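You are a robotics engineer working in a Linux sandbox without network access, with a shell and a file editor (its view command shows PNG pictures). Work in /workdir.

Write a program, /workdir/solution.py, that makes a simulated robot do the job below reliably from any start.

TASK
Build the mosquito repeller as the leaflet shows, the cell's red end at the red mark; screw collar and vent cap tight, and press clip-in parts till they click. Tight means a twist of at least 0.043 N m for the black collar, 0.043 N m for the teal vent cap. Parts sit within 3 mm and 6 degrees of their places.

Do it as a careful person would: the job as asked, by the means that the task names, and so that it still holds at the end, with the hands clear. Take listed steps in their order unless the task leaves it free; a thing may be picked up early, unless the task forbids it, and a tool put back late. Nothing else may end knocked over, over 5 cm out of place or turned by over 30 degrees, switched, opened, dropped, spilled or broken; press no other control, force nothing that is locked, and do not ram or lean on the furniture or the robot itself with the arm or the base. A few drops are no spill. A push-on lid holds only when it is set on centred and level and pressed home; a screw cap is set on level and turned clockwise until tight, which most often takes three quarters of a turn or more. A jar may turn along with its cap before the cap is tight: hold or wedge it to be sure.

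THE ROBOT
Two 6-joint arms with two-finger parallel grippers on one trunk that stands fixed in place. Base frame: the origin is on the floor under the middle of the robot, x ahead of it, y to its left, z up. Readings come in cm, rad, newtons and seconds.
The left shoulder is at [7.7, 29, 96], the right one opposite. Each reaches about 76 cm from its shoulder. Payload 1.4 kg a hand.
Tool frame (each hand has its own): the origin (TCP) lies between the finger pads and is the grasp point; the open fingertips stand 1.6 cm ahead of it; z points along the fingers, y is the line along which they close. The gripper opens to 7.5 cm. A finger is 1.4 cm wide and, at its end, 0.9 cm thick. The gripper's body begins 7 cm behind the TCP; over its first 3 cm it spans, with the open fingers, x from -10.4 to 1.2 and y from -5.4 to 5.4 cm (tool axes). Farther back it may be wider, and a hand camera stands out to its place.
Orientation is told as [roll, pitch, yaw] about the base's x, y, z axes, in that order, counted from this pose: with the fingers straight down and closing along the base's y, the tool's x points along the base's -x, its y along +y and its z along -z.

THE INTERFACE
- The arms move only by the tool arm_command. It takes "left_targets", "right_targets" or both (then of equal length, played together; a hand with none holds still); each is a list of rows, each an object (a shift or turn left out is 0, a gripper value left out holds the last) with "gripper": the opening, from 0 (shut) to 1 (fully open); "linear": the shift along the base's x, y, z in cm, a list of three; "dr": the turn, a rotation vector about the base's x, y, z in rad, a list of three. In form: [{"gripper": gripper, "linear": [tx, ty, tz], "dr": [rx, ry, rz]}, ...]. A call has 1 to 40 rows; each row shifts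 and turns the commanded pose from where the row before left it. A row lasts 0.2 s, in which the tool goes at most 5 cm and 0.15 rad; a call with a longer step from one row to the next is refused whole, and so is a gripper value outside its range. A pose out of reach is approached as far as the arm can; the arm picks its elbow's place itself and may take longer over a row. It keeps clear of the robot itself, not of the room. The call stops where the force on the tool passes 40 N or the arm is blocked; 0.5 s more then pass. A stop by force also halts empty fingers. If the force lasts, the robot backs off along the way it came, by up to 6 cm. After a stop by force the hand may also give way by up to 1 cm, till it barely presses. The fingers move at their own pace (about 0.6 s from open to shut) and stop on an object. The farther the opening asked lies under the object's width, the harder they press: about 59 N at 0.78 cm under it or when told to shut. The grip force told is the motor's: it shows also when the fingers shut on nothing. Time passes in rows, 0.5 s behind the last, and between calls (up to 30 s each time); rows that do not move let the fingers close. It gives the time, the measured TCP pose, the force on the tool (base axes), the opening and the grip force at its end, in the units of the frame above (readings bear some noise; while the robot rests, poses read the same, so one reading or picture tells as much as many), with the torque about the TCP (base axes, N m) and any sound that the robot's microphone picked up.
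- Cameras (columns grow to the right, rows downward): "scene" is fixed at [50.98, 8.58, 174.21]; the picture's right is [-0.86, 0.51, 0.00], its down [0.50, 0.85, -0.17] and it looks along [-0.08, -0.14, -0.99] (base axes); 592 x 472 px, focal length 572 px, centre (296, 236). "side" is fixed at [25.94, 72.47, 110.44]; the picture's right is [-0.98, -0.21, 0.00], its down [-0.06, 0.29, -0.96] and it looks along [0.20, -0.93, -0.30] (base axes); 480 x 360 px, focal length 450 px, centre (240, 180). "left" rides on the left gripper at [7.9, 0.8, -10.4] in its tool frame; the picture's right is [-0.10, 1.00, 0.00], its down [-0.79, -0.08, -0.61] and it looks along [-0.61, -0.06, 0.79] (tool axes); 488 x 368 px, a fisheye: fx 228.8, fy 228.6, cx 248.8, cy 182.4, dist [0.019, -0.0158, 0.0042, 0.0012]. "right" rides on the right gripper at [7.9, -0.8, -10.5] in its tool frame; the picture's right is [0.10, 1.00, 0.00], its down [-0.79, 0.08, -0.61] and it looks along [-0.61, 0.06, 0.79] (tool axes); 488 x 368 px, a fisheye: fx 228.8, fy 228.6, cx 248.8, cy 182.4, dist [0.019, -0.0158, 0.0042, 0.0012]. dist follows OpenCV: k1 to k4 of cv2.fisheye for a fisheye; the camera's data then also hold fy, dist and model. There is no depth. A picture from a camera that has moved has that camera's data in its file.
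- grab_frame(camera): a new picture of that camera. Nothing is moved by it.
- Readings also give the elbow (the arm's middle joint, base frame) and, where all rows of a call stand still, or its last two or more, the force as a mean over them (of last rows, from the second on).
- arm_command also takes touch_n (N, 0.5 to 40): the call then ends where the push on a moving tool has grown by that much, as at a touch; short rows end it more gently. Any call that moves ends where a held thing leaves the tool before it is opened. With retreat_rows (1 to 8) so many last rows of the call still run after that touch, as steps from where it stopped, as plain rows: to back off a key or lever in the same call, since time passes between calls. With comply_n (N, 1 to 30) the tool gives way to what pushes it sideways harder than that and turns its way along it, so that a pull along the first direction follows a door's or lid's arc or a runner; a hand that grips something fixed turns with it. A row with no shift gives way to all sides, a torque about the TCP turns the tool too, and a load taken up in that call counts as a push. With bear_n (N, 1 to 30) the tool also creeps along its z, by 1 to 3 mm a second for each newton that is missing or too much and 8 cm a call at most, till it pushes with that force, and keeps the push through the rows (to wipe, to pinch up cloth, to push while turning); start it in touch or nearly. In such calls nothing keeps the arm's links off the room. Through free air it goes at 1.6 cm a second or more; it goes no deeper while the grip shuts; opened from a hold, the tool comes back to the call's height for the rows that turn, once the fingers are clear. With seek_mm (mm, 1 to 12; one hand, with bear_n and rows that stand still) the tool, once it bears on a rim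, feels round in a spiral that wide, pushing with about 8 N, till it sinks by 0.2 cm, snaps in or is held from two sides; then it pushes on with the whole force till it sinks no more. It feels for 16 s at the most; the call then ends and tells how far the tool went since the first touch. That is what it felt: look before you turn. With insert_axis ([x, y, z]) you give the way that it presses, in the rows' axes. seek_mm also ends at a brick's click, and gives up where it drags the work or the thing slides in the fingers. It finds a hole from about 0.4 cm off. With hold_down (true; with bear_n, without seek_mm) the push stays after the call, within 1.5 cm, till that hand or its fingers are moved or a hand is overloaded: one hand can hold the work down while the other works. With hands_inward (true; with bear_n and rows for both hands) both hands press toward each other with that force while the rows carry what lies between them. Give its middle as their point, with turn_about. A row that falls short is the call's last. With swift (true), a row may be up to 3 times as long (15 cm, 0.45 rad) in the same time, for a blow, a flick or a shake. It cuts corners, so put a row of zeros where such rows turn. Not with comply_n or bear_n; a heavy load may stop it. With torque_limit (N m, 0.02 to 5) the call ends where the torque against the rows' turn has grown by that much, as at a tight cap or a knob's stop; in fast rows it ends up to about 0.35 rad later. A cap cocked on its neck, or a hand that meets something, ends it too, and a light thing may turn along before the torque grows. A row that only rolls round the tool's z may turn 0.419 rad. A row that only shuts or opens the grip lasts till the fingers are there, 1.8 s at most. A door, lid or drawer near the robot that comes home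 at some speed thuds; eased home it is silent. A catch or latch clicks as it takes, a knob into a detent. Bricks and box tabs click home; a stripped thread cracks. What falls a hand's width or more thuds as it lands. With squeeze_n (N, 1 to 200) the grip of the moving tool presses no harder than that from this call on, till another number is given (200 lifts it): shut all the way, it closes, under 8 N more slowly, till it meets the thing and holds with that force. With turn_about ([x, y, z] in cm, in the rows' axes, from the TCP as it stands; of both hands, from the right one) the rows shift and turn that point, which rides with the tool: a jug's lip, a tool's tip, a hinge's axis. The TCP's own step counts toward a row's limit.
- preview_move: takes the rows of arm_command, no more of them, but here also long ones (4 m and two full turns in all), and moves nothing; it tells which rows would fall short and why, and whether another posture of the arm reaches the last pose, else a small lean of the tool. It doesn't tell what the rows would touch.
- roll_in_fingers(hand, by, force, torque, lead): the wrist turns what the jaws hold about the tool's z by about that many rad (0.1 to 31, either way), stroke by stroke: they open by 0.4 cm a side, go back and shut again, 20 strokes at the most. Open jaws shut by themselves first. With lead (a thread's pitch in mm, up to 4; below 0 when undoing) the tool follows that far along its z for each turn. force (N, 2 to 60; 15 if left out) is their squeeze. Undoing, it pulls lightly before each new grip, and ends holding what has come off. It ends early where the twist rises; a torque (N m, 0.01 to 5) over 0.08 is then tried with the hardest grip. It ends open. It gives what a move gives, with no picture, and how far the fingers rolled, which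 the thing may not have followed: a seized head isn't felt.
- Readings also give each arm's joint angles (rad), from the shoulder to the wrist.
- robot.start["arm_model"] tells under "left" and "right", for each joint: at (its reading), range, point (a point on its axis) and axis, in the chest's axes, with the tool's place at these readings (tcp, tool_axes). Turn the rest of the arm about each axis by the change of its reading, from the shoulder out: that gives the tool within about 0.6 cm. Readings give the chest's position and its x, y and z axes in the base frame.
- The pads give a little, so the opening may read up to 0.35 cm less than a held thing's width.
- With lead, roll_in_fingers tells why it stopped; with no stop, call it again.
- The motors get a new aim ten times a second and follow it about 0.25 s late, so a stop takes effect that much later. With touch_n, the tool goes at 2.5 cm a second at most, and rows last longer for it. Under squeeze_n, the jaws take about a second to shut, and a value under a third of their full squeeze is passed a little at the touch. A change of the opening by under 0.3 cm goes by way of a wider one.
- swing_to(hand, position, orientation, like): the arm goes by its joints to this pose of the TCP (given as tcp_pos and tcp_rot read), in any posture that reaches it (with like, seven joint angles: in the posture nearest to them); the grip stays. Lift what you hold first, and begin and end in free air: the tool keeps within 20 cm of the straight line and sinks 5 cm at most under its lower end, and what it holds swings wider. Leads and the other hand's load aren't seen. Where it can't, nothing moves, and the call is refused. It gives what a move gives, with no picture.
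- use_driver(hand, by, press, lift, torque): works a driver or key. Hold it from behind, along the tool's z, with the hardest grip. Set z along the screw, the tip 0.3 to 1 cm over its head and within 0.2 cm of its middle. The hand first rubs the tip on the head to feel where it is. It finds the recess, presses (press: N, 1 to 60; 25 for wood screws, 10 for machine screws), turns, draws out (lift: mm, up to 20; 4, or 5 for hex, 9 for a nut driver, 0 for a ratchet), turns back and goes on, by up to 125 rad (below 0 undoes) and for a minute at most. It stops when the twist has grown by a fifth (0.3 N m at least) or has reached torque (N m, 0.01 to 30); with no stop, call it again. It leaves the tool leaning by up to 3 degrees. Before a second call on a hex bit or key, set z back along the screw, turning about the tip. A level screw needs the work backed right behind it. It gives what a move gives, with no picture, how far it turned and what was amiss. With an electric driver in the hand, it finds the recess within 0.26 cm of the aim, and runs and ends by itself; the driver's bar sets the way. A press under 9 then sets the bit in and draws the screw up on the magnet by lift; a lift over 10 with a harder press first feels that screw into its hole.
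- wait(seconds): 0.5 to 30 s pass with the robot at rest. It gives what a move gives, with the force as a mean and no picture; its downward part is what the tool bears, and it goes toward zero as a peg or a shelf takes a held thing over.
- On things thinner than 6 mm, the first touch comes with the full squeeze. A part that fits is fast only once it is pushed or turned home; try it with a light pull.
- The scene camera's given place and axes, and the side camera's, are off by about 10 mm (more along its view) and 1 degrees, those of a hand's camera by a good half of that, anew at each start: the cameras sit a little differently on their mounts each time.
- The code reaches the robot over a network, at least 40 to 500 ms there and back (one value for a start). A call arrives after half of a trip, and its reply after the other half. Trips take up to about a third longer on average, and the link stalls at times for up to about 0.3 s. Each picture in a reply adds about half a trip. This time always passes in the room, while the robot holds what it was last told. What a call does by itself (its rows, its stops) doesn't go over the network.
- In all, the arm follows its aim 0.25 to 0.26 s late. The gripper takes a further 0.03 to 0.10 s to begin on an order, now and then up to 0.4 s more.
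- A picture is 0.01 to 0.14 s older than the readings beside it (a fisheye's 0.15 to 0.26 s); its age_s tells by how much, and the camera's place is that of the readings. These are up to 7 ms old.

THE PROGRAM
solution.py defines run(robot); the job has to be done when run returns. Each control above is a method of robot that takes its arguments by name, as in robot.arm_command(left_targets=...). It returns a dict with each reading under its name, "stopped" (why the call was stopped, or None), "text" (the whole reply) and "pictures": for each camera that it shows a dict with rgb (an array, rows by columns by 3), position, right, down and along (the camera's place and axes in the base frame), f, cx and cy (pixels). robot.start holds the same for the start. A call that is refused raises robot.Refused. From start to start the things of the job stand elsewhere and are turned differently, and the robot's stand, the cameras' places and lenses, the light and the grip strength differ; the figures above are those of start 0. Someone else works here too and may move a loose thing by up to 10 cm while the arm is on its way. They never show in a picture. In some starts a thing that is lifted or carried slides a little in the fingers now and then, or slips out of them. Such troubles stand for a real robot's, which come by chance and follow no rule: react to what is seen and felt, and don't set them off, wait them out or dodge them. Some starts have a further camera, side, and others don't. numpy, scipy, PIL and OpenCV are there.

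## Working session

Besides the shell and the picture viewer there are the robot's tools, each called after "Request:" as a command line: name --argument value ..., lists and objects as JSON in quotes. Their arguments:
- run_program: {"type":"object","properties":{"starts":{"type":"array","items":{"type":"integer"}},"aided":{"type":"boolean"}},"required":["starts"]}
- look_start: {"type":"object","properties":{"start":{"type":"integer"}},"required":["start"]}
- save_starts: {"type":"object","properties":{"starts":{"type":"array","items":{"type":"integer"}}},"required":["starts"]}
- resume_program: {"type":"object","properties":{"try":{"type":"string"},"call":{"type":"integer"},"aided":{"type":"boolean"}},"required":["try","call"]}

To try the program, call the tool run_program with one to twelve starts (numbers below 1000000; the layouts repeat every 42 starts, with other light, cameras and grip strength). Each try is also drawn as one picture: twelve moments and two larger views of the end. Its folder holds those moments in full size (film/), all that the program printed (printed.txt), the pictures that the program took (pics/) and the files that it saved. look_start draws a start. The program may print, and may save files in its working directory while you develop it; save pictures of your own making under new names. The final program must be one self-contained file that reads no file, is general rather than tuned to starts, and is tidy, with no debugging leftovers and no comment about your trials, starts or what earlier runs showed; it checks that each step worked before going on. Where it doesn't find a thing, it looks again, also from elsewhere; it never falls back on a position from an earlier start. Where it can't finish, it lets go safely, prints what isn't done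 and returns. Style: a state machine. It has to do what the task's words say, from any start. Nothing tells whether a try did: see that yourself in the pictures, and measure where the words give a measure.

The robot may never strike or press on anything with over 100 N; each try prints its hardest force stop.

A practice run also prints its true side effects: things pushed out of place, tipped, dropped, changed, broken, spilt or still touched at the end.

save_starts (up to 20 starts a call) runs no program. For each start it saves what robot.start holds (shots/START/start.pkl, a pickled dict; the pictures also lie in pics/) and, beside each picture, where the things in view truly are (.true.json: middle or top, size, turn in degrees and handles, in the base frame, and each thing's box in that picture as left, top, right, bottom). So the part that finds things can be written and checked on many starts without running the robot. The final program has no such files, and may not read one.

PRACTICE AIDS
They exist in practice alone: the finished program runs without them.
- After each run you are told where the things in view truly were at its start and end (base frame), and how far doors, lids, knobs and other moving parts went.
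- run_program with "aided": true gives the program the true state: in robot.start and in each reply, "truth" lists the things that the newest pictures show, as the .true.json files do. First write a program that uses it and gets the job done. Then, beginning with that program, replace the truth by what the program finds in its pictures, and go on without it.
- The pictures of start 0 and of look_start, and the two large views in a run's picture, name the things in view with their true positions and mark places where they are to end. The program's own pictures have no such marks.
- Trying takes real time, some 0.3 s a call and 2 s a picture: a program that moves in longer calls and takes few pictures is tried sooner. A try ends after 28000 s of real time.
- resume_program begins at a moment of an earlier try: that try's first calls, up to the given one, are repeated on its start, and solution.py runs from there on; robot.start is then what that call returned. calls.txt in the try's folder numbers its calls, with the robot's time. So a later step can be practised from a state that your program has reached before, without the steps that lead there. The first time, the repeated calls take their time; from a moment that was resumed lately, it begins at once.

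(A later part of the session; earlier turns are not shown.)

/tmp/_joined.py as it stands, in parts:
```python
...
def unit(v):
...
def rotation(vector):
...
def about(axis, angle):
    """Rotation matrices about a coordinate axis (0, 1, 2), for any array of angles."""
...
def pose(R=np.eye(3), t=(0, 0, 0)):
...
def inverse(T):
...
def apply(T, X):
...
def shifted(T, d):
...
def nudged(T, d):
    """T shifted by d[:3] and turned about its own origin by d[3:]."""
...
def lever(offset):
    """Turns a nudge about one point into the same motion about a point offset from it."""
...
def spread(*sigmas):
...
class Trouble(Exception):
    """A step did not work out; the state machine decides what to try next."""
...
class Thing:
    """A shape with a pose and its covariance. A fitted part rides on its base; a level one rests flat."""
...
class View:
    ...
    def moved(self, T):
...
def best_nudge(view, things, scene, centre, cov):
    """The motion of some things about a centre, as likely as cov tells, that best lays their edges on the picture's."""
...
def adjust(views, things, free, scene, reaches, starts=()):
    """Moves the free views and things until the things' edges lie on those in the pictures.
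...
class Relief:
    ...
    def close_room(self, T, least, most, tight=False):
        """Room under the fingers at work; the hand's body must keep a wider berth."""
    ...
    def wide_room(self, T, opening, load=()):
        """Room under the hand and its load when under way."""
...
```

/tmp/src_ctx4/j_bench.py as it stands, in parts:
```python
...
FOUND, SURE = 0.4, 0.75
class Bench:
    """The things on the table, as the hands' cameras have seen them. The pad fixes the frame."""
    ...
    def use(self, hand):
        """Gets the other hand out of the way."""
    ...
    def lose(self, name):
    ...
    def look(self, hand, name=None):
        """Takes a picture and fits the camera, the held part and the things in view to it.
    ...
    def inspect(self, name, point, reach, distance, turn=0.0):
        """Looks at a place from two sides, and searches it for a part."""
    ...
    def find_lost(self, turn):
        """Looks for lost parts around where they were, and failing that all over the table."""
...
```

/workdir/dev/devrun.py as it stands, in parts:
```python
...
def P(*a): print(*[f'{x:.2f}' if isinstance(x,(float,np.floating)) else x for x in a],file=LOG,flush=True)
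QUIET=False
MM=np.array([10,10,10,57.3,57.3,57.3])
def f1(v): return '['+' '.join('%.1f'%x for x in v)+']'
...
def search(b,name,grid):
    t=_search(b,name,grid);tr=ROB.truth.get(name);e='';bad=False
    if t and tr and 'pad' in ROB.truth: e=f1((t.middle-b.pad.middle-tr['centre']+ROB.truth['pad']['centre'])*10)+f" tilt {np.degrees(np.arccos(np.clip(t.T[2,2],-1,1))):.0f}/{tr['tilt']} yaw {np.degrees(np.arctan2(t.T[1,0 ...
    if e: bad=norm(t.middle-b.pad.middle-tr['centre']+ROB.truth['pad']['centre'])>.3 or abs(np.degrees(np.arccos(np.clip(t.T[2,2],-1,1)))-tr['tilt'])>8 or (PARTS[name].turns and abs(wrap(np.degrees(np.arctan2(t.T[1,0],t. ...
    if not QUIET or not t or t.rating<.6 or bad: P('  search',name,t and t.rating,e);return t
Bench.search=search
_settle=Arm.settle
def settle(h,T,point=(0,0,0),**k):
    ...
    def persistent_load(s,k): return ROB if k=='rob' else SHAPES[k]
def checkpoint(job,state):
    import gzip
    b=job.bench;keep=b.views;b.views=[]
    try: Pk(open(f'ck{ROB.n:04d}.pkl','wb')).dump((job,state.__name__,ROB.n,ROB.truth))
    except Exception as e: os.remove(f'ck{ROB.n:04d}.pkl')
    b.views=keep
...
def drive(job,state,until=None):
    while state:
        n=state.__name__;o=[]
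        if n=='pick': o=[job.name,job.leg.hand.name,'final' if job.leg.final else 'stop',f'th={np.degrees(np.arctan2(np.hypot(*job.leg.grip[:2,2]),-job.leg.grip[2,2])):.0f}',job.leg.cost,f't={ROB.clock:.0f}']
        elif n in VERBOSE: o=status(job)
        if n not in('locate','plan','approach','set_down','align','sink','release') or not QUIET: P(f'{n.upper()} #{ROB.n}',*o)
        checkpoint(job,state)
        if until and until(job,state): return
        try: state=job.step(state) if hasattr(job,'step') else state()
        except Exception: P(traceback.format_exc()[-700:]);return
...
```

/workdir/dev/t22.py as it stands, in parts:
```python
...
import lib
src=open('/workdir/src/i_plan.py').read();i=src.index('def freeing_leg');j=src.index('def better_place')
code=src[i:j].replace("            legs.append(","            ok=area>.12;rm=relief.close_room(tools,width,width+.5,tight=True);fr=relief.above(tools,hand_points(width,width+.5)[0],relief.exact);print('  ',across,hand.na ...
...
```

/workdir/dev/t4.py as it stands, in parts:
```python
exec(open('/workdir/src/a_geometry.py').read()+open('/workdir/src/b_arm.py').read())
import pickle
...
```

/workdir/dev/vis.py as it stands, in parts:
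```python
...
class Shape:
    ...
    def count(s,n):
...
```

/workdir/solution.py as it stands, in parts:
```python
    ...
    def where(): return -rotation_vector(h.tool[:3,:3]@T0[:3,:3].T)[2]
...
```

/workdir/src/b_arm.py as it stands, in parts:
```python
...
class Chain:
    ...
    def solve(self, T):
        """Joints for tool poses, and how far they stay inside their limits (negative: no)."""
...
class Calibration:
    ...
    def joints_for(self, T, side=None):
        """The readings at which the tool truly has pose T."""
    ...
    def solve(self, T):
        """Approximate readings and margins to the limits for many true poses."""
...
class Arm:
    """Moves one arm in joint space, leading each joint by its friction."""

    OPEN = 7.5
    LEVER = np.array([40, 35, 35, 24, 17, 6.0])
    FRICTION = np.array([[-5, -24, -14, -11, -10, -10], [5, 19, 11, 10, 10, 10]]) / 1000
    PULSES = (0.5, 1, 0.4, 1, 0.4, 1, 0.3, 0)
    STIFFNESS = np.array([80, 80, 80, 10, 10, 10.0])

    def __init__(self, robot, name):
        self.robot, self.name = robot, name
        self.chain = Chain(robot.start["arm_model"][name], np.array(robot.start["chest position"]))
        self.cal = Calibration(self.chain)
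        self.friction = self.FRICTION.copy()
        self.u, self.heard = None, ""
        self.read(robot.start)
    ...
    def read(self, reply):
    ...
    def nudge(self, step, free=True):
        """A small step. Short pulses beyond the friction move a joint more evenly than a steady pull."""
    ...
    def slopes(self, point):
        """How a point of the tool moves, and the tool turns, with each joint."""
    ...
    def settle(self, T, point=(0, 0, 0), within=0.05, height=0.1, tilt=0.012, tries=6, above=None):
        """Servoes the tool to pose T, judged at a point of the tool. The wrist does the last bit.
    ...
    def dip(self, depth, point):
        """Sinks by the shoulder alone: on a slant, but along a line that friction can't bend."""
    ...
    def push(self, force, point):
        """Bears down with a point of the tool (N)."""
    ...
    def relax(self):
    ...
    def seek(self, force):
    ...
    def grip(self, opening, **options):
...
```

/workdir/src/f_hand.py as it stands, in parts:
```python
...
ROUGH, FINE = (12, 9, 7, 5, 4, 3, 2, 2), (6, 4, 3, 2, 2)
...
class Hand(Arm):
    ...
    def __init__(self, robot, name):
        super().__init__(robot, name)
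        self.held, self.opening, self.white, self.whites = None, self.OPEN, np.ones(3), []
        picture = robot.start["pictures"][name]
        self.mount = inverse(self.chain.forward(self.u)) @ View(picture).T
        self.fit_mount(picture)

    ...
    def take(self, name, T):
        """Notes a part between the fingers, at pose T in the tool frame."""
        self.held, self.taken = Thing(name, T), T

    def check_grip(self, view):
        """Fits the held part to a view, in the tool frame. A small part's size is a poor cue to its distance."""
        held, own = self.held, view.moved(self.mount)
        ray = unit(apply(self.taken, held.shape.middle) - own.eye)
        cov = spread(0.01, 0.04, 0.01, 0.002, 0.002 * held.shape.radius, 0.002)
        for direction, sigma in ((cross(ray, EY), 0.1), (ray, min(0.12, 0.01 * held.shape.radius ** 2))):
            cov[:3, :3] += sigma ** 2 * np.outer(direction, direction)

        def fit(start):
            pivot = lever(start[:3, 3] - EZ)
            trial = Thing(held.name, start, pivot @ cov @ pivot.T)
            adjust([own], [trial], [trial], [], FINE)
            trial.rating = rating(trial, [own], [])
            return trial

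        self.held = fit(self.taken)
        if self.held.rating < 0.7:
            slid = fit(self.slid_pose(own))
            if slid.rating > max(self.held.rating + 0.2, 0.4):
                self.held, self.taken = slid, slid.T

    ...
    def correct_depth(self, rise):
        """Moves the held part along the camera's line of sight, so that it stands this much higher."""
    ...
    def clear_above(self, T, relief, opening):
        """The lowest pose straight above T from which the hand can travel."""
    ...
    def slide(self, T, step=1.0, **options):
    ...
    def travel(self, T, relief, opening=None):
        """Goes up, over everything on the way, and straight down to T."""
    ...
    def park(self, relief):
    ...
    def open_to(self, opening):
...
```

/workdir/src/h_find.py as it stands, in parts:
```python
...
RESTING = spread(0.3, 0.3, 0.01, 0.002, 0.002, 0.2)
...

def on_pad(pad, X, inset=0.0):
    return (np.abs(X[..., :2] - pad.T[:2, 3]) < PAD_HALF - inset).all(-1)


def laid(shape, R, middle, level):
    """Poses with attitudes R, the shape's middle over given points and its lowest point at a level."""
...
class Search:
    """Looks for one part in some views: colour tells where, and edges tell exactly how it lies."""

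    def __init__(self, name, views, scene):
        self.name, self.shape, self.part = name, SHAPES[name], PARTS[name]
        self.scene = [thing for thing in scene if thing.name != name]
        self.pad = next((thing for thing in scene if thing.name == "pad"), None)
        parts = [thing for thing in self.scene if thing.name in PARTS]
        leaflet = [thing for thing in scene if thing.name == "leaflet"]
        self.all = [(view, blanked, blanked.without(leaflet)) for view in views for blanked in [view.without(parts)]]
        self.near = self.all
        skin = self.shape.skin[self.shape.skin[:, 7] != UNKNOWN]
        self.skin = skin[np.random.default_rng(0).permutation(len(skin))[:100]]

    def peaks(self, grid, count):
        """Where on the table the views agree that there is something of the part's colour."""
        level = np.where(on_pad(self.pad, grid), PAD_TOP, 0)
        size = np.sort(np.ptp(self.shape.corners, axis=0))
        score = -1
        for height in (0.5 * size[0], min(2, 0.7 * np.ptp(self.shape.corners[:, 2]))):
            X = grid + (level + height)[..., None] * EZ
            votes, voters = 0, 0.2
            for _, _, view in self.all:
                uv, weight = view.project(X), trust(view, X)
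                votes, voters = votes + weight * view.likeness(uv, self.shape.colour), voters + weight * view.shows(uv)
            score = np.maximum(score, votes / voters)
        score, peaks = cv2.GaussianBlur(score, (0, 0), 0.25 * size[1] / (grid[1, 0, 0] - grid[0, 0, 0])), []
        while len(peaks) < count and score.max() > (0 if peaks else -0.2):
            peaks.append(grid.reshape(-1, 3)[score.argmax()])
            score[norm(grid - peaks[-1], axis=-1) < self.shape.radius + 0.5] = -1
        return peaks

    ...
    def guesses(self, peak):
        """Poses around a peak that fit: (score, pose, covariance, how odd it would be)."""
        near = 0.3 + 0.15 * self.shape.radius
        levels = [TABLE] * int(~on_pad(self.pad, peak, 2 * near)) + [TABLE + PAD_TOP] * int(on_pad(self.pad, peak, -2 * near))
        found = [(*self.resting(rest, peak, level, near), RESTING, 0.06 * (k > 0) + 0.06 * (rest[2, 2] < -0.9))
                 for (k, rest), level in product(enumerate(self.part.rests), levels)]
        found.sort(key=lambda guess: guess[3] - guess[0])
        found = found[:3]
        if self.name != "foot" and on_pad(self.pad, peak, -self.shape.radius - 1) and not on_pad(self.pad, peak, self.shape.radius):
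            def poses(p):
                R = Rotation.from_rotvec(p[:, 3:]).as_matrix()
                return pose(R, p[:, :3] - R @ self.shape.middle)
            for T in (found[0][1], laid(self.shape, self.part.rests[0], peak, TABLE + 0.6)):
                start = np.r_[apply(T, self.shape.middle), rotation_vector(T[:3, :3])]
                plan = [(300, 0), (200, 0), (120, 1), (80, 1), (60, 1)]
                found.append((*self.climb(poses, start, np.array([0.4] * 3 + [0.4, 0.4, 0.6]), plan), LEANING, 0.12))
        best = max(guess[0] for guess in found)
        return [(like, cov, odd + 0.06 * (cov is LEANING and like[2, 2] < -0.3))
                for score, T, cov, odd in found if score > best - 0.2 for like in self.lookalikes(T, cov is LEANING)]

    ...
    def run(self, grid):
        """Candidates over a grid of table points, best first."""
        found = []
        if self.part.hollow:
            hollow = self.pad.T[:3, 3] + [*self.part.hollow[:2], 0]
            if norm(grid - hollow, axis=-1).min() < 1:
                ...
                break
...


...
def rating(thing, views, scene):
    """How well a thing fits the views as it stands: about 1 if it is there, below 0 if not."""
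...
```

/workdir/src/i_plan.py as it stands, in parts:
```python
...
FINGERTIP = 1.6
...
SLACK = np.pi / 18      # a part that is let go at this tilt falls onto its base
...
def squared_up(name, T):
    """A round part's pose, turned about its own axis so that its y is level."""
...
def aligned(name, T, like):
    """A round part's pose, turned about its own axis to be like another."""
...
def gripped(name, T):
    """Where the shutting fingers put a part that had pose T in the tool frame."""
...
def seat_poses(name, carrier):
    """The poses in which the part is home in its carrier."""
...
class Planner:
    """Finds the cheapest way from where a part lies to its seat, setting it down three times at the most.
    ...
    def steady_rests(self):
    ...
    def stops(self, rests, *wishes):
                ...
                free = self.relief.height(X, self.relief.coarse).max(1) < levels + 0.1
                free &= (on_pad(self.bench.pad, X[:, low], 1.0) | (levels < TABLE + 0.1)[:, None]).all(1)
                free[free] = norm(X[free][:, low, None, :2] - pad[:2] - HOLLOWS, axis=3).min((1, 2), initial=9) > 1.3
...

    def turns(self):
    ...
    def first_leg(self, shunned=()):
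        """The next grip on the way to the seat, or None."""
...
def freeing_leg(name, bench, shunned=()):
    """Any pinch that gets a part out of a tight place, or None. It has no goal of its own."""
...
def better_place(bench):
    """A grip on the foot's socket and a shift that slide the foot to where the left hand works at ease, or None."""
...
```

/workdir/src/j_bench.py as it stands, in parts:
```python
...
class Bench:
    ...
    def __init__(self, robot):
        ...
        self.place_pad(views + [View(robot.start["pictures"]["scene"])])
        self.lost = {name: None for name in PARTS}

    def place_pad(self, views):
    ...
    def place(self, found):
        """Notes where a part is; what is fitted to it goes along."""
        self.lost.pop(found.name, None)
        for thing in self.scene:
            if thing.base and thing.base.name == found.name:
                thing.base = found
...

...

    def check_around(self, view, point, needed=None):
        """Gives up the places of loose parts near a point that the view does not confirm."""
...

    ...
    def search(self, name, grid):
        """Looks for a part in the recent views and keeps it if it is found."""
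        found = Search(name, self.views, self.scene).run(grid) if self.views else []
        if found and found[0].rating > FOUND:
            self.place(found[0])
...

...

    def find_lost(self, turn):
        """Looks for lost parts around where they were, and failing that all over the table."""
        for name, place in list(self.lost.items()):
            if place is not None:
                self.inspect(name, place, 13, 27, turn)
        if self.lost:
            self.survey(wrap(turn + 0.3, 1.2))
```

```bash
cd /workdir; cat > src/k_job.py <<'E'


# ---------------------------------------------------------------- the job

MOST_TROUBLES, MOST_GRIPS = 8, 12       # for each part
SQUEEZE = 40
TIGHT = 0.043                           # N m
SLIPPING_TWIST = 3.7 * TIGHT            # the fingers slip on a screwed part at about this twist
FINGER_FRICTION = 0.73
SINK_PER_RAD = 0.05


class Job:
    """The state machine. Each state is a method that returns the next state."""

    def __init__(self, robot):
        self.bench, self.refusal = Bench(robot), robot.Refused
        self.todo, self.leg, self.foot_slides = list(STEPS), None, 0
        self.begin_part()

    def begin_part(self):
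        self.troubles, self.grips, self.shunned = 0, 0, []
        self.turn, self.ledges, self.pecks = 0, [], 0
        self.engaged = self.tight = False

    def run(self):
        state = self.survey
        while state:
            state = self.step(state)

    def step(self, state):
        try:
            return state()
        except (Trouble, self.refusal, np.linalg.LinAlgError) as trouble:
            print(trouble)
            self.troubles += 1
            if state == self.finish:
                return None
            return self.recover if self.troubles < MOST_TROUBLES + 4 else self.finish

    @property
    def name(self):
        return self.todo[0]

    @property
    def part(self):
        return PARTS[self.name]

    @property
    def hand(self):
        return self.leg.hand

    @property
    def holding(self):
        return bool(self.leg and self.hand.held)

    @property
    def tip(self):
        """The point of the held part that has to find its way in (tool frame)."""
        return self.hand.held.middle if self.name == "cell" else self.hand.held.T[:3, 3]

    @property
    def clicked(self):
        heard = self.hand.heard
        return max(heard.rfind("snap"), heard.rfind("click")) > heard.rfind("pop")

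    @property
    def seat(self):
        return seat_poses(self.name, self.bench.things[self.part.carrier])[self.turn]

    def over_seat(self, height):
        """The tool pose that holds the part this far above its seat."""
        return shifted(self.seat, height * EZ) @ inverse(self.hand.held.T)

    def offset(self):
        return apply(self.hand.tool, self.tip) - apply(self.over_seat(0), self.tip)

    def widest_opening(self, T, relief):
        openings = np.minimum(self.leg.width + np.array([2.4, 1.6, 1.1, 0.7, 0.5]), Arm.OPEN)
        return next((opening for opening in openings if relief.close_room(T, self.leg.width, opening + 0.3) > 0), openings[-1])

    def goal_costs(self, goals, relief):
        """How badly each of some poses suits the part as it is held."""
        tools = goals @ inverse(self.hand.held.T)
        joints, reach = self.hand.cal.solve(tools)
        reach = np.minimum(reach, self.hand.cal.solve(shifted(tools, 3 * EZ))[1])
        room = relief.close_room(tools, self.leg.width, self.leg.width + 1.0)
        cost = 10 * np.maximum(0.3 - reach, 0) + 100 * (reach < 0.02) + 5 * np.maximum(0.2 - room, 0)
        return cost + 4 * tools[:, 2, 1] ** 2 + 2 * (1 + tools[:, 2, 2]) + 0.3 * np.abs(joints[:, 5])

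    def hover(self, T, opening=None, name=None):
        """Goes above a tool pose and makes sure that everything around it is still in its place."""
        relief = self.bench.relief()
        self.bench.use(self.hand)
        self.hand.travel(self.hand.clear_above(T, relief, opening or self.hand.width), relief, opening)
        self.bench.check_around(self.bench.look(self.hand, name), T[:3, 3], name)

    def withdraw(self, hand):
        hand.slide(hand.clear_above(hand.tool, self.bench.relief(), hand.width))

    def close_on(self, name):
        """Takes the leg's grip on a part and returns the part's pose in the tool frame."""
        bench, hand, leg, thing = self.bench, self.hand, self.leg, self.bench.things[name]
        planned = squared_up(name, thing.T)

        def grasp(back=0.0):
            T = aligned(name, thing.T, planned) @ leg.grip
            return shifted(T, back * unit(EZ - T[2, 1] * T[:3, 1]))

        self.hover(grasp(2), self.widest_opening(grasp(), bench.relief(*{name} - {"foot"})), name)
        self.shunned.append((hand, grasp()))
        if abs(grasp()[2, 1]) > 0.1:
            hand.slide(grasp(2))
        hand.slide(grasp(0.5))
        bench.look(hand, name)
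        hand.settle(grasp(), FINGERTIP * EZ, within=0.08, height=0.08, tilt=0.02)
        before = inverse(hand.tool) @ thing.T
        hand.grip(0, squeeze_n=SQUEEZE)
        if not (0.5 * leg.width if leg.goals is None else leg.width - 0.37) < hand.width < leg.width + 0.2:
            raise Trouble(f"the fingers missed the {PARTS[name].title}")
        self.shunned.pop()
        return before

    # States: finding and picking up.

    def survey(self):
        self.bench.survey()
        return self.locate

    def locate(self):
        bench = self.bench
        if self.troubles >= MOST_TROUBLES or self.grips > MOST_GRIPS:
            return self.put_aside if self.holding else self.finish
        bench.find_lost(0.3 * self.troubles, needed=("foot", self.name))
        for name in ("foot", self.name):
            if name in bench.lost:
                raise Trouble(f"the {PARTS[name].title} is nowhere to be seen")
        if self.holding:
            return self.approach if self.leg.final else self.put_aside
        if "refill" in self.todo and self.foot_slides < 3:
            self.leg = better_place(bench)
            if self.leg:
                return self.slide_foot
        bench.inspect(self.name, bench.things[self.name].middle, 2, 19, 0.3 * self.troubles)
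        if self.name in bench.lost:
            raise Trouble(f"the {self.part.title} is not where it was")
        return self.plan

    def slide_foot(self):
        bench, hand, foot = self.bench, self.hand, self.bench.things["foot"]
        self.foot_slides += 1
        shift = self.leg.goals[:3, 3] - foot.T[:3, 3]
        held = self.close_on("foot")
        hand.slide(shifted(hand.tool, shift), 0.6, free=False)
        hand.relax()
        foot.T = shifted(foot.T, (hand.tool @ held - foot.T)[:3, 3] * [1, 1, 0])
        foot.cov = RESTING
        hand.open_to(hand.opening)
        self.withdraw(hand)
        bench.inspect("foot", foot.middle, 2, 25)
        return self.locate

    def plan(self):
        self.grips += 1
        name, bench, shunned = self.name, self.bench, self.shunned
        self.leg = (Planner(name, bench).first_leg(shunned) or Planner(name, bench, bold=True).first_leg(shunned)
                    or freeing_leg(name, bench, shunned))
        if not self.leg:
            raise Trouble(f"no grip takes the {self.part.title} to its place")
        return self.pick

    def pick(self):
        hand, leg = self.hand, self.leg
        before = self.close_on(self.name)
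        hand.take(self.name, before if leg.goals is None else gripped(self.name, before))
        del self.bench.things[self.name]
        hand.slide(shifted(hand.tool, 2 * EZ), 0.6)
        if leg.goals is None:
            return self.put_aside
        return self.approach if leg.final else self.set_down

    def put_aside(self):
        """Picks free spots for the held part, so that it can be gripped anew. A freed part keeps its attitude."""
        planner, T = Planner(self.name, self.bench), self.hand.tool @ self.hand.held.T
        stops = planner.stops([T[:3, :3]] if self.leg.goals is None else planner.steady_rests(), T[:3, 3])[0]
        stops = stops[norm(stops[:, :2, 3] - T[:2, 3], axis=1) > 3]
        if not len(stops):
            raise Trouble(f"there is no free spot for the {self.part.title}")
        self.leg.goals, self.leg.final = (stops[:, None] @ planner.turns()).reshape(-1, 4, 4), False
        return self.set_down

    def set_down(self):
        bench, hand, relief, shape = self.bench, self.hand, self.bench.relief(), SHAPES[self.name]
        goals, closing = self.leg.goals, hand.held.T[1, :3]
        middles, levels = goals[:, :3] @ [*shape.middle, 1], (goals[:, 2, :3] @ shape.corners.T).min(1) + goals[:, 2, 3]
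        tilted = np.array([laid(shape, goals[:, :3, :3] @ rotation(slack * closing), middles, levels) for slack in (0, -SLACK, SLACK)])
        costs = np.array([self.goal_costs(poses, relief) + 0.7 * (k > 0) for k, poses in enumerate(tilted)])
        slack, k = np.unravel_index(costs.argmin(), costs.shape)
        self.hover(tilted[slack, k] @ inverse(hand.held.T))
        tool = tilted[slack, k] @ inverse(hand.held.T)
        hand.slide(shifted(tool, 0.4 * EZ))
        hand.settle(shifted(tool, 0.15 * EZ), FINGERTIP * EZ, within=0.3, height=0.08, tilt=0.02, tries=3)
        hand.dip(0.35, FINGERTIP * EZ)
        hand.relax()
        drift = (apply(hand.tool, hand.held.middle) - middles[k]) * [1, 1, 0]
        bench.place(Thing(self.name, shifted(goals[k], drift), RESTING, level=True))
        hand.open_to(self.widest_opening(hand.tool, relief))
        self.withdraw(hand)
        return self.locate

    # States: fitting.

    def approach(self):
        seats = seat_poses(self.name, self.bench.things[self.part.carrier])
        self.turn = self.goal_costs(shifted(seats, self.part.spare * EZ), self.bench.relief()).argmin()
        self.hover(self.over_seat(0), name=self.part.carrier)
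        self.ledges, self.pecks, self.hand.heard = list(self.part.ledges), 0, ""
        return self.align

    def align(self):
        bench, hand, ledge = self.bench, self.hand, self.ledges[0]
        if self.offset()[2] > ledge + 0.8:
            hand.slide(self.over_seat(ledge + 0.4), 0.6)
        aside = 0.03 * np.sqrt(max(self.pecks - 1, 0)) * about(2, 2.4 * self.pecks)[:, 0]
        for _ in range(3):
            bench.look(hand, self.part.carrier)
            if hand.settle(shifted(self.over_seat(ledge), aside), self.tip, within=0.035, height=0.07, above=0.15) < 0.12:
                break
        return self.insert

    def insert(self):
        """Dips the part past the next rim. Where it catches, the height of the touch tells how it is really held."""
        bench, hand, part, ledge = self.bench, self.hand, self.part, self.ledges[0]
        self.engaged = part.fixing == SCREW and len(self.ledges) == 1
        hand.dip(part.throat + 0.3, self.tip)
        if not self.clicked:
            hand.push(4, self.tip)
        hand.relax()
        if not self.clicked:
            bench.look(hand, part.carrier)
        if self.engaged:
            return self.screw
        height, inside = self.offset()[2], ledge - part.throat
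        if not self.clicked and height > inside:
            hand.correct_depth(np.clip(height, inside + 0.27, ledge - 0.03) - height)
            self.pecks += 1
            if self.pecks % 2 == 0:
                hand.seek(8)
        height = self.offset()[2]
        if self.clicked and height < 0.5:
            return self.release
        if height < inside:
            self.ledges = [lower for lower in self.ledges[1:] if lower < height + 0.1]
            return self.align if self.ledges else self.sink
        if self.pecks > 5:
            self.leg.final = self.name == "wick" and self.troubles % 3 < 2
            raise Trouble(f"the {part.title} does not find its way in")
        hand.nudge(np.eye(6)[1] * (ledge + 0.2 - height) / hand.slopes(self.tip)[2, 1], free=False)
        return self.align

    def sink(self):
        hand, self.engaged = self.hand, True
        if self.part.fixing == SCREW:
            return self.screw
        if self.offset()[2] > self.part.spare + 0.4:
            hand.slide(self.over_seat(self.part.spare + 0.2), 0.4, free=False)
        hand.push(4, self.tip)
        return self.press if self.part.fixing == CLIP else self.release

    def press(self):
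        for force in (8, 14, 20, 27):
            if not self.clicked:
                self.hand.push(force, self.tip)
        return self.release

    def turned(self, angle, height):
        """The tool pose after a clockwise turn about the seat's axis."""
        R, axis = about(2, -angle), self.seat[:3, 3]
        return pose(R, axis - R @ axis) @ self.over_seat(height)

    def stroke_ends(self):
        """How far the hand can turn back and on about the seat's axis."""
        angles = np.arange(-40, 41) / 10
        tools = self.turned(angles, 0.1)
        room = self.bench.relief().close_room(tools, self.leg.width, self.leg.width + 1.0, tight=True)
        blocked = angles[(self.hand.cal.solve(tools)[1] < 0.07) | (room < min(room[40], 0) - 0.1)]
        first, last = blocked[blocked < 0].max(initial=-4) + 0.1, blocked[blocked > 0].min(initial=4) - 0.1
        if last - first < 0.4:
            raise Trouble(f"there is no room to turn the {self.part.title}")
        return first, last

    def screw(self):
        """Turns the part stroke by stroke, with a grip so light that the fingers slip once it is well past tight."""
        hand, width = self.hand, self.leg.width

        def arc(start, end, height, **options):
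            angles = np.linspace(start, end, int(abs(end - start) / 0.12) + 2)[1:]
            heights = np.maximum(height - SINK_PER_RAD * np.maximum(angles - start, 0), 0)
            hand.follow([hand.cal.joints_for(self.turned(*at)) for at in zip(angles, heights)], **options)

        first, last = self.stroke_ends()
        angle, height, total = 0.0, np.clip(self.offset()[2] - 0.15, 0, self.part.ledges[-1]), 0.0
        idle, strained, shut = [], 0.0, False
        while strained < (1.5 if self.clicked else 4) and total < 25:
            if last - angle < 0.35:
                hand.relax()
                hand.grip(width + 0.9)
                arc(angle, first, height)
                hand.settle(self.turned(first, height), hand.held.middle, within=0.08, tries=2)
                angle, shut = first, False
            if not shut:
                hand.grip(0, squeeze_n=100 * SLIPPING_TWIST / (FINGER_FRICTION * width))
                shut = True
                if abs(hand.width - width) > 0.3:
                    raise Trouble(f"the {self.part.title} is not between the fingers")
            step = (last - angle) / np.ceil((last - angle) / 1.2)
            arc(angle, angle + step, height, free=False, ease=False)
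            angle, height, total = angle + step, max(height - SINK_PER_RAD * step, 0), total + step
            if hand.twist > np.median([hand.IDLE_TWIST, *idle]) + 1.3 * TIGHT:
                strained += step
            else:
                strained = max(strained - 0.5 * step, 0.0)
                idle += [hand.twist] * (not self.clicked)
        self.tight = total < 25
        return self.release

    def release(self):
        bench, hand = self.bench, self.hand
        hand.relax()
        carrier, self.engaged = bench.things[self.part.carrier], False
        base, opening = carrier.base or carrier, self.widest_opening(hand.tool, bench.relief())
        bench.place(Thing(self.name, inverse(base.T) @ self.seat, base=base))
        hand.open_to(opening)
        self.withdraw(hand)
        return self.check

    def check(self):
        """A part is home if it clicked, or if it needs no click and is seen in its place."""
        bench, part = self.bench, self.part
        seen, error = bench.measure(self.name, bench.look(self.hand, self.name))
        in_place = seen.rating > FOUND and error < 0.3
        if {LOOSE: in_place, CLIP: self.clicked, SCREW: self.tight and (self.clicked or in_place)}[part.fixing]:
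            self.todo.pop(0)
            self.begin_part()
            return self.locate if self.todo else self.finish
        print(f"the {part.title} is not home yet")
        self.troubles += 1
        if self.troubles >= MOST_TROUBLES:
            return self.finish
        if part.fixing == SCREW and error < 1.5:
            return self.grip_again
        bench.place(seen)
        if seen.rating > FOUND:
            return self.plan
        bench.lose(self.name)
        return self.locate

    def grip_again(self):
        """Goes back to a part that sits on its thread, where it must not be lifted."""
        hand = self.hand
        T = hand.last_held
        self.hand.slide(shifted(self.seat, 0.3 * EZ) @ inverse(T))
        hand.take(self.name, T)
        self.engaged = True
        del self.bench.things[self.name]
        return self.screw

    # States: when something went wrong, and at the end.

    def recover(self):
        for hand in self.bench.hands:
            if hand.held and hand.emptied and not self.engaged:
                self.bench.lost[self.name], hand.held = apply(hand.tool, hand.held.middle), None
            if hand.held and (self.engaged or self.leg.final and self.clicked and self.offset()[2] < 0.5):
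                return self.release
            if not hand.held and hand.width < hand.opening - 0.3:
                hand.open_to(hand.opening)
            self.withdraw(hand)
        fitted = self.bench.things.get(self.name)
        return self.check if fitted and fitted.base else self.locate

    def finish(self):
        if self.todo:
            print("Not done:", ", ".join(PARTS[name].title for name in self.todo))
        relief = self.bench.relief()
        if self.holding:
            hand = self.hand
            hand.slide(shifted(hand.tool, -max(relief.wide_room(hand.tool, hand.width, hand.load_points) - 0.2, 0) * EZ))
            hand.open_to(self.leg.width + 1)
        for hand in self.bench.hands:
            hand.park(relief)


def run(robot):
    Job(robot).run()
E
python3 - <<'E'
def sub(f,a,b,n=1):
    s=open(f).read();assert s.count(a)>=1,(f,a);open(f,'w').write(s.replace(a,b) if n==0 else s.replace(a,b,n))
sub('src/b_arm.py','''    STIFFNESS =''','''    IDLE_TWIST = 0.07       # what friction shows as while the hand turns freely (N m)
    STIFFNESS =''')
f='src/f_hand.py'
sub(f,'''        self.held, self.taken = Thing(name, T), T
''','''        self.held, self.taken, self.span, self.heard = Thing(name, T), T, self.width, ""

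    @property
    def emptied(self):
        return self.width < 0.75 * self.span - 0.1
''')
sub(f,'''        held, own = self.held, view.moved(self.mount)
''','''        if self.emptied:
            raise Trouble(f"the {PARTS[self.held.name].title} has slipped out of the fingers")
        held, own = self.held, view.moved(self.mount)
''')
sub(f,'''        self.held, self.opening, self.white, self.whites = None, self.OPEN, np.ones(3), []
''','''        self.held, self.taken, self.span, self.opening = None, None, 0.0, self.OPEN
        self.white, self.whites = np.ones(3), []
''')
k='src/k_job.py'
sub(k,'''        hand = self.hand
        T = hand.last_held
        self.hand.slide(shifted(self.seat, 0.3 * EZ) @ inverse(T))
        hand.take(self.name, T)
        self.engaged = True
''','''        hand, heard = self.hand, self.hand.heard
        hand.take(self.name, hand.taken)
        hand.heard, self.engaged = heard, True
        hand.travel(self.over_seat(0.3), self.bench.relief())
''')
h='src/h_find.py'
sub(h,'''def on_pad(pad, X, inset=0.0):
    return (np.abs(X[..., :2] - pad.T[:2, 3]) < PAD_HALF - inset).all(-1)
''','''def over(platform, X, inset=0.0):
    """Which points lie over the pad or the foot."""
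    return (np.abs((X[..., :2] - platform.T[:2, 3]) @ platform.T[:2, :2]) < platform.shape.corners[:, :2].max(0) - inset).all(-1)
''')
sub(h,'''    """Looks for one part in some views: colour tells where, and edges tell exactly how it lies."""

    def __init__(self, name, views, scene):
''','''    """Looks for one part in some views: colour tells where, and edges tell exactly how it lies.

    The part may lie on the table or on a platform: the pad, or the foot with what is fitted to it.
    """

    def __init__(self, name, views, scene, platform=None):
''')
sub(h,'''        self.pad = next((thing for thing in scene if thing.name == "pad"), None)
        parts = [thing for thing in self.scene if thing.name in PARTS]
''','''        self.platform, self.on_foot = platform, platform and platform.name == "foot"
        self.top = FOOT_TOP if self.on_foot else PAD_TOP
        parts = [thing for thing in self.scene if thing.name in PARTS
                 and (platform not in (thing, thing.base) or not self.on_foot or thing.shape.colour == self.shape.colour)]
''')
sub(h,"np.where(on_pad(self.pad, grid), PAD_TOP, 0)","np.where(over(self.platform, grid), self.top, 0)")
sub(h,"[TABLE] * int(~on_pad(self.pad, peak, 2 * near)) + [TABLE + PAD_TOP] * int(on_pad(self.pad, peak, -2 * near))","[TABLE] * int(~over(self.platform, peak, 2 * near)) + [TABLE + self.top] * int(over(self.platform, peak, -2 * near))")
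sub(h,'''        if self.name != "foot" and on_pad(self.pad, peak, -self.shape.radius - 1) and not on_pad(self.pad, peak, self.shape.radius):
''','''        by_rim = over(self.platform, peak, -self.shape.radius - 1) and not over(self.platform, peak, self.shape.radius)
        if self.on_foot or by_rim and self.name != "foot":
''')
sub(h,"laid(self.shape, self.part.rests[0], peak, TABLE + 0.6)","laid(self.shape, self.part.rests[0], peak, TABLE + self.top - 0.8)")
sub(h,'''        if self.part.hollow:
            hollow = self.pad.T[:3, 3]''','''        if self.part.hollow and not self.on_foot:
            hollow = self.platform.T[:3, 3]''')
sub('src/i_plan.py','on_pad(self.bench.pad,','over(self.bench.pad,')
j='src/j_bench.py'
sub(j,'''        found = Search(name, self.views, self.scene).run(grid) if self.views else []
''','''        found, foot = [], self.things.get("foot")
        for platform in (self.pad, foot) if self.views else ():
            if platform is self.pad or foot and name != "foot" and over(foot, grid, -1).any() and not (found and found[0].rating > FOUND):
                found = sorted(found + Search(name, self.views, self.scene, platform).run(grid), key=lambda thing: -thing.rating)
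''')
sub(j,'''    def find_lost(self, turn):
        """Looks for lost parts around where they were, and failing that all over the table."""
        for name, place in list(self.lost.items()):
            if place is not None:
                self.inspect(name, place, 13, 27, turn)
        if self.lost:
''','''    def find_lost(self, turn, needed):
        """Looks for lost parts around where they were, and for those that are needed now all over the table."""
        for name, place in list(self.lost.items()):
            if place is not None and (name in needed or name not in self.sought):
                self.sought.add(name)
                self.inspect(name, place, 13, 27, turn)
        if set(needed) & set(self.lost):
''')
sub(j,'''        self.lost = {name: None for name in PARTS}
''','''        self.lost, self.sought = {name: None for name in PARTS}, set()
''')
sub(j,'''        self.lost.pop(found.name, None)
''','''        self.lost.pop(found.name, None)
        self.sought.discard(found.name)
''')
sub(j,'''    def check_around(''','''    def measure(self, name, view):
        """A fitted part as the view shows it, and how far that is from its place."""
        home, scene = self.things[name], self.scene
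        pivot = lever(home.T[:3, 3] - home.middle)
        seen = Thing(name, home.T, pivot @ spread(0.04, 0.04, 0.3, 0.04, 0.04, 0.01) @ pivot.T)
        searched = Thing(name, home.T, seen.cov)
        adjust([view], [seen], [seen], scene, FINE[2:])
        adjust([view], [searched], [searched], scene, FINE[2:], [nudged(home.T, best_nudge(view, [home], scene, home.T[:3, 3], seen.cov))])
        seen.rating, searched.rating = (rating(thing, [view], scene) for thing in (seen, searched))
        best = searched if searched.rating > seen.rating + 0.15 else seen
        return best, norm(apply(best.T, home.shape.corners) - apply(home.T, home.shape.corners), axis=1).max()

    def check_around(''')
d='dev/devrun.py'
sub(d,'''_settle=Arm.settle''','''_measure=Bench.measure
def measure(b,name,view):
    t,e=_measure(b,name,view);P('  seen',name,t.rating,'err',e,f1(gap(t.T,b.things[name].T)*MM));return t,e
Bench.measure=measure
_follow=Arm.follow
def follow(h,path,opening=None,free=True,ease=True):
    _follow(h,path,opening,free,ease)
    if not ease: TW.append('%.2f'%h.twist+'*'*('snap' in h.heard))
Arm.follow=follow;TW=[]
_settle=Arm.settle''')
sub(d,"        checkpoint(job,state)\n","        if TW: P('  twists',*TW);TW.clear()\n        checkpoint(job,state)\n        if ROB.n>LIMIT: P('LIMIT');return\n")
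sub(d,"QUIET=False","QUIET=False;LIMIT=1500")
sub(d,"'final' if job.leg.final else 'stop',f'th={np.degrees(np.arctan2(np.hypot(*job.leg.grip[:2,2]),-job.leg.grip[2,2])):.0f}'","'final' if job.leg.final else 'free' if job.leg.goals is None else 'stop',f'tilt={np.degrees(np.arccos(-(squared_up(job.name,job.bench.things[job.name].T)@job.leg.grip)[2,2])):.0f}'")
sub(d,"    if not QUIET or not t or t.rating<.6 or bad: P('  search',name,t and t.rating,e);return t","    if not QUIET or not t or t.rating<.5 or bad: P('  search',name,t and t.rating,e)\n    return t")
E
grep -n "on_pad\|self.pad" src/h_find.py src/i_plan.py; grep -n "routine\|\.force" src/*.py
```

```text
src/b_arm.py:191:        """Stops and the robot's own routines shift the commanded pose; this sets it to where the arm stands."""
src/b_arm.py:275:    def routine(self, control, **arguments):
src/b_arm.py:276:        """Runs one of the robot's own routines and takes the arm back afterwards."""
src/b_arm.py:283:        self.routine(self.robot.arm_command, **{self.name + "_targets": [{}, {}]},
```

```bash
cd /workdir; ls; ls src dev; wc -l src/*.py
```

```text
dev
mont.py
pics
runs
shots
solution.py
src
start0
tru.py
v
dev:
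__pycache__
ba.py
cam.py
col.npy
col.py
col2.py
data.py
devrun.py
exp1.py
exp2.py
fing.json
fing.py
kin.py
lg.sh
lib.py
loc.py
models.py
par.json
rig.py
rp.py
sheet.py
t1.py
t10.py
t11.py
t12.py
t13.py
t14.py
t15.py
t16.py
t17.py
t18.py
t19.py
t2.py
t20.py
t21.py
t22.py
t3.py
t4.py
t5.py
t6.py
t7.py
t8.py
t9.py
vis.py

src:
a_geometry.py
b_arm.py
c_shapes.py
d_vision.py
e_room.py
f_hand.py
g_parts.py
h_find.py
i_plan.py
j_bench.py
k_job.py
   121 src/a_geometry.py
   288 src/b_arm.py
   180 src/c_shapes.py
   238 src/d_vision.py
    62 src/e_room.py
   232 src/f_hand.py
    58 src/g_parts.py
   207 src/h_find.py
   249 src/i_plan.py
   180 src/j_bench.py
   394 src/k_job.py
  2209 total
```

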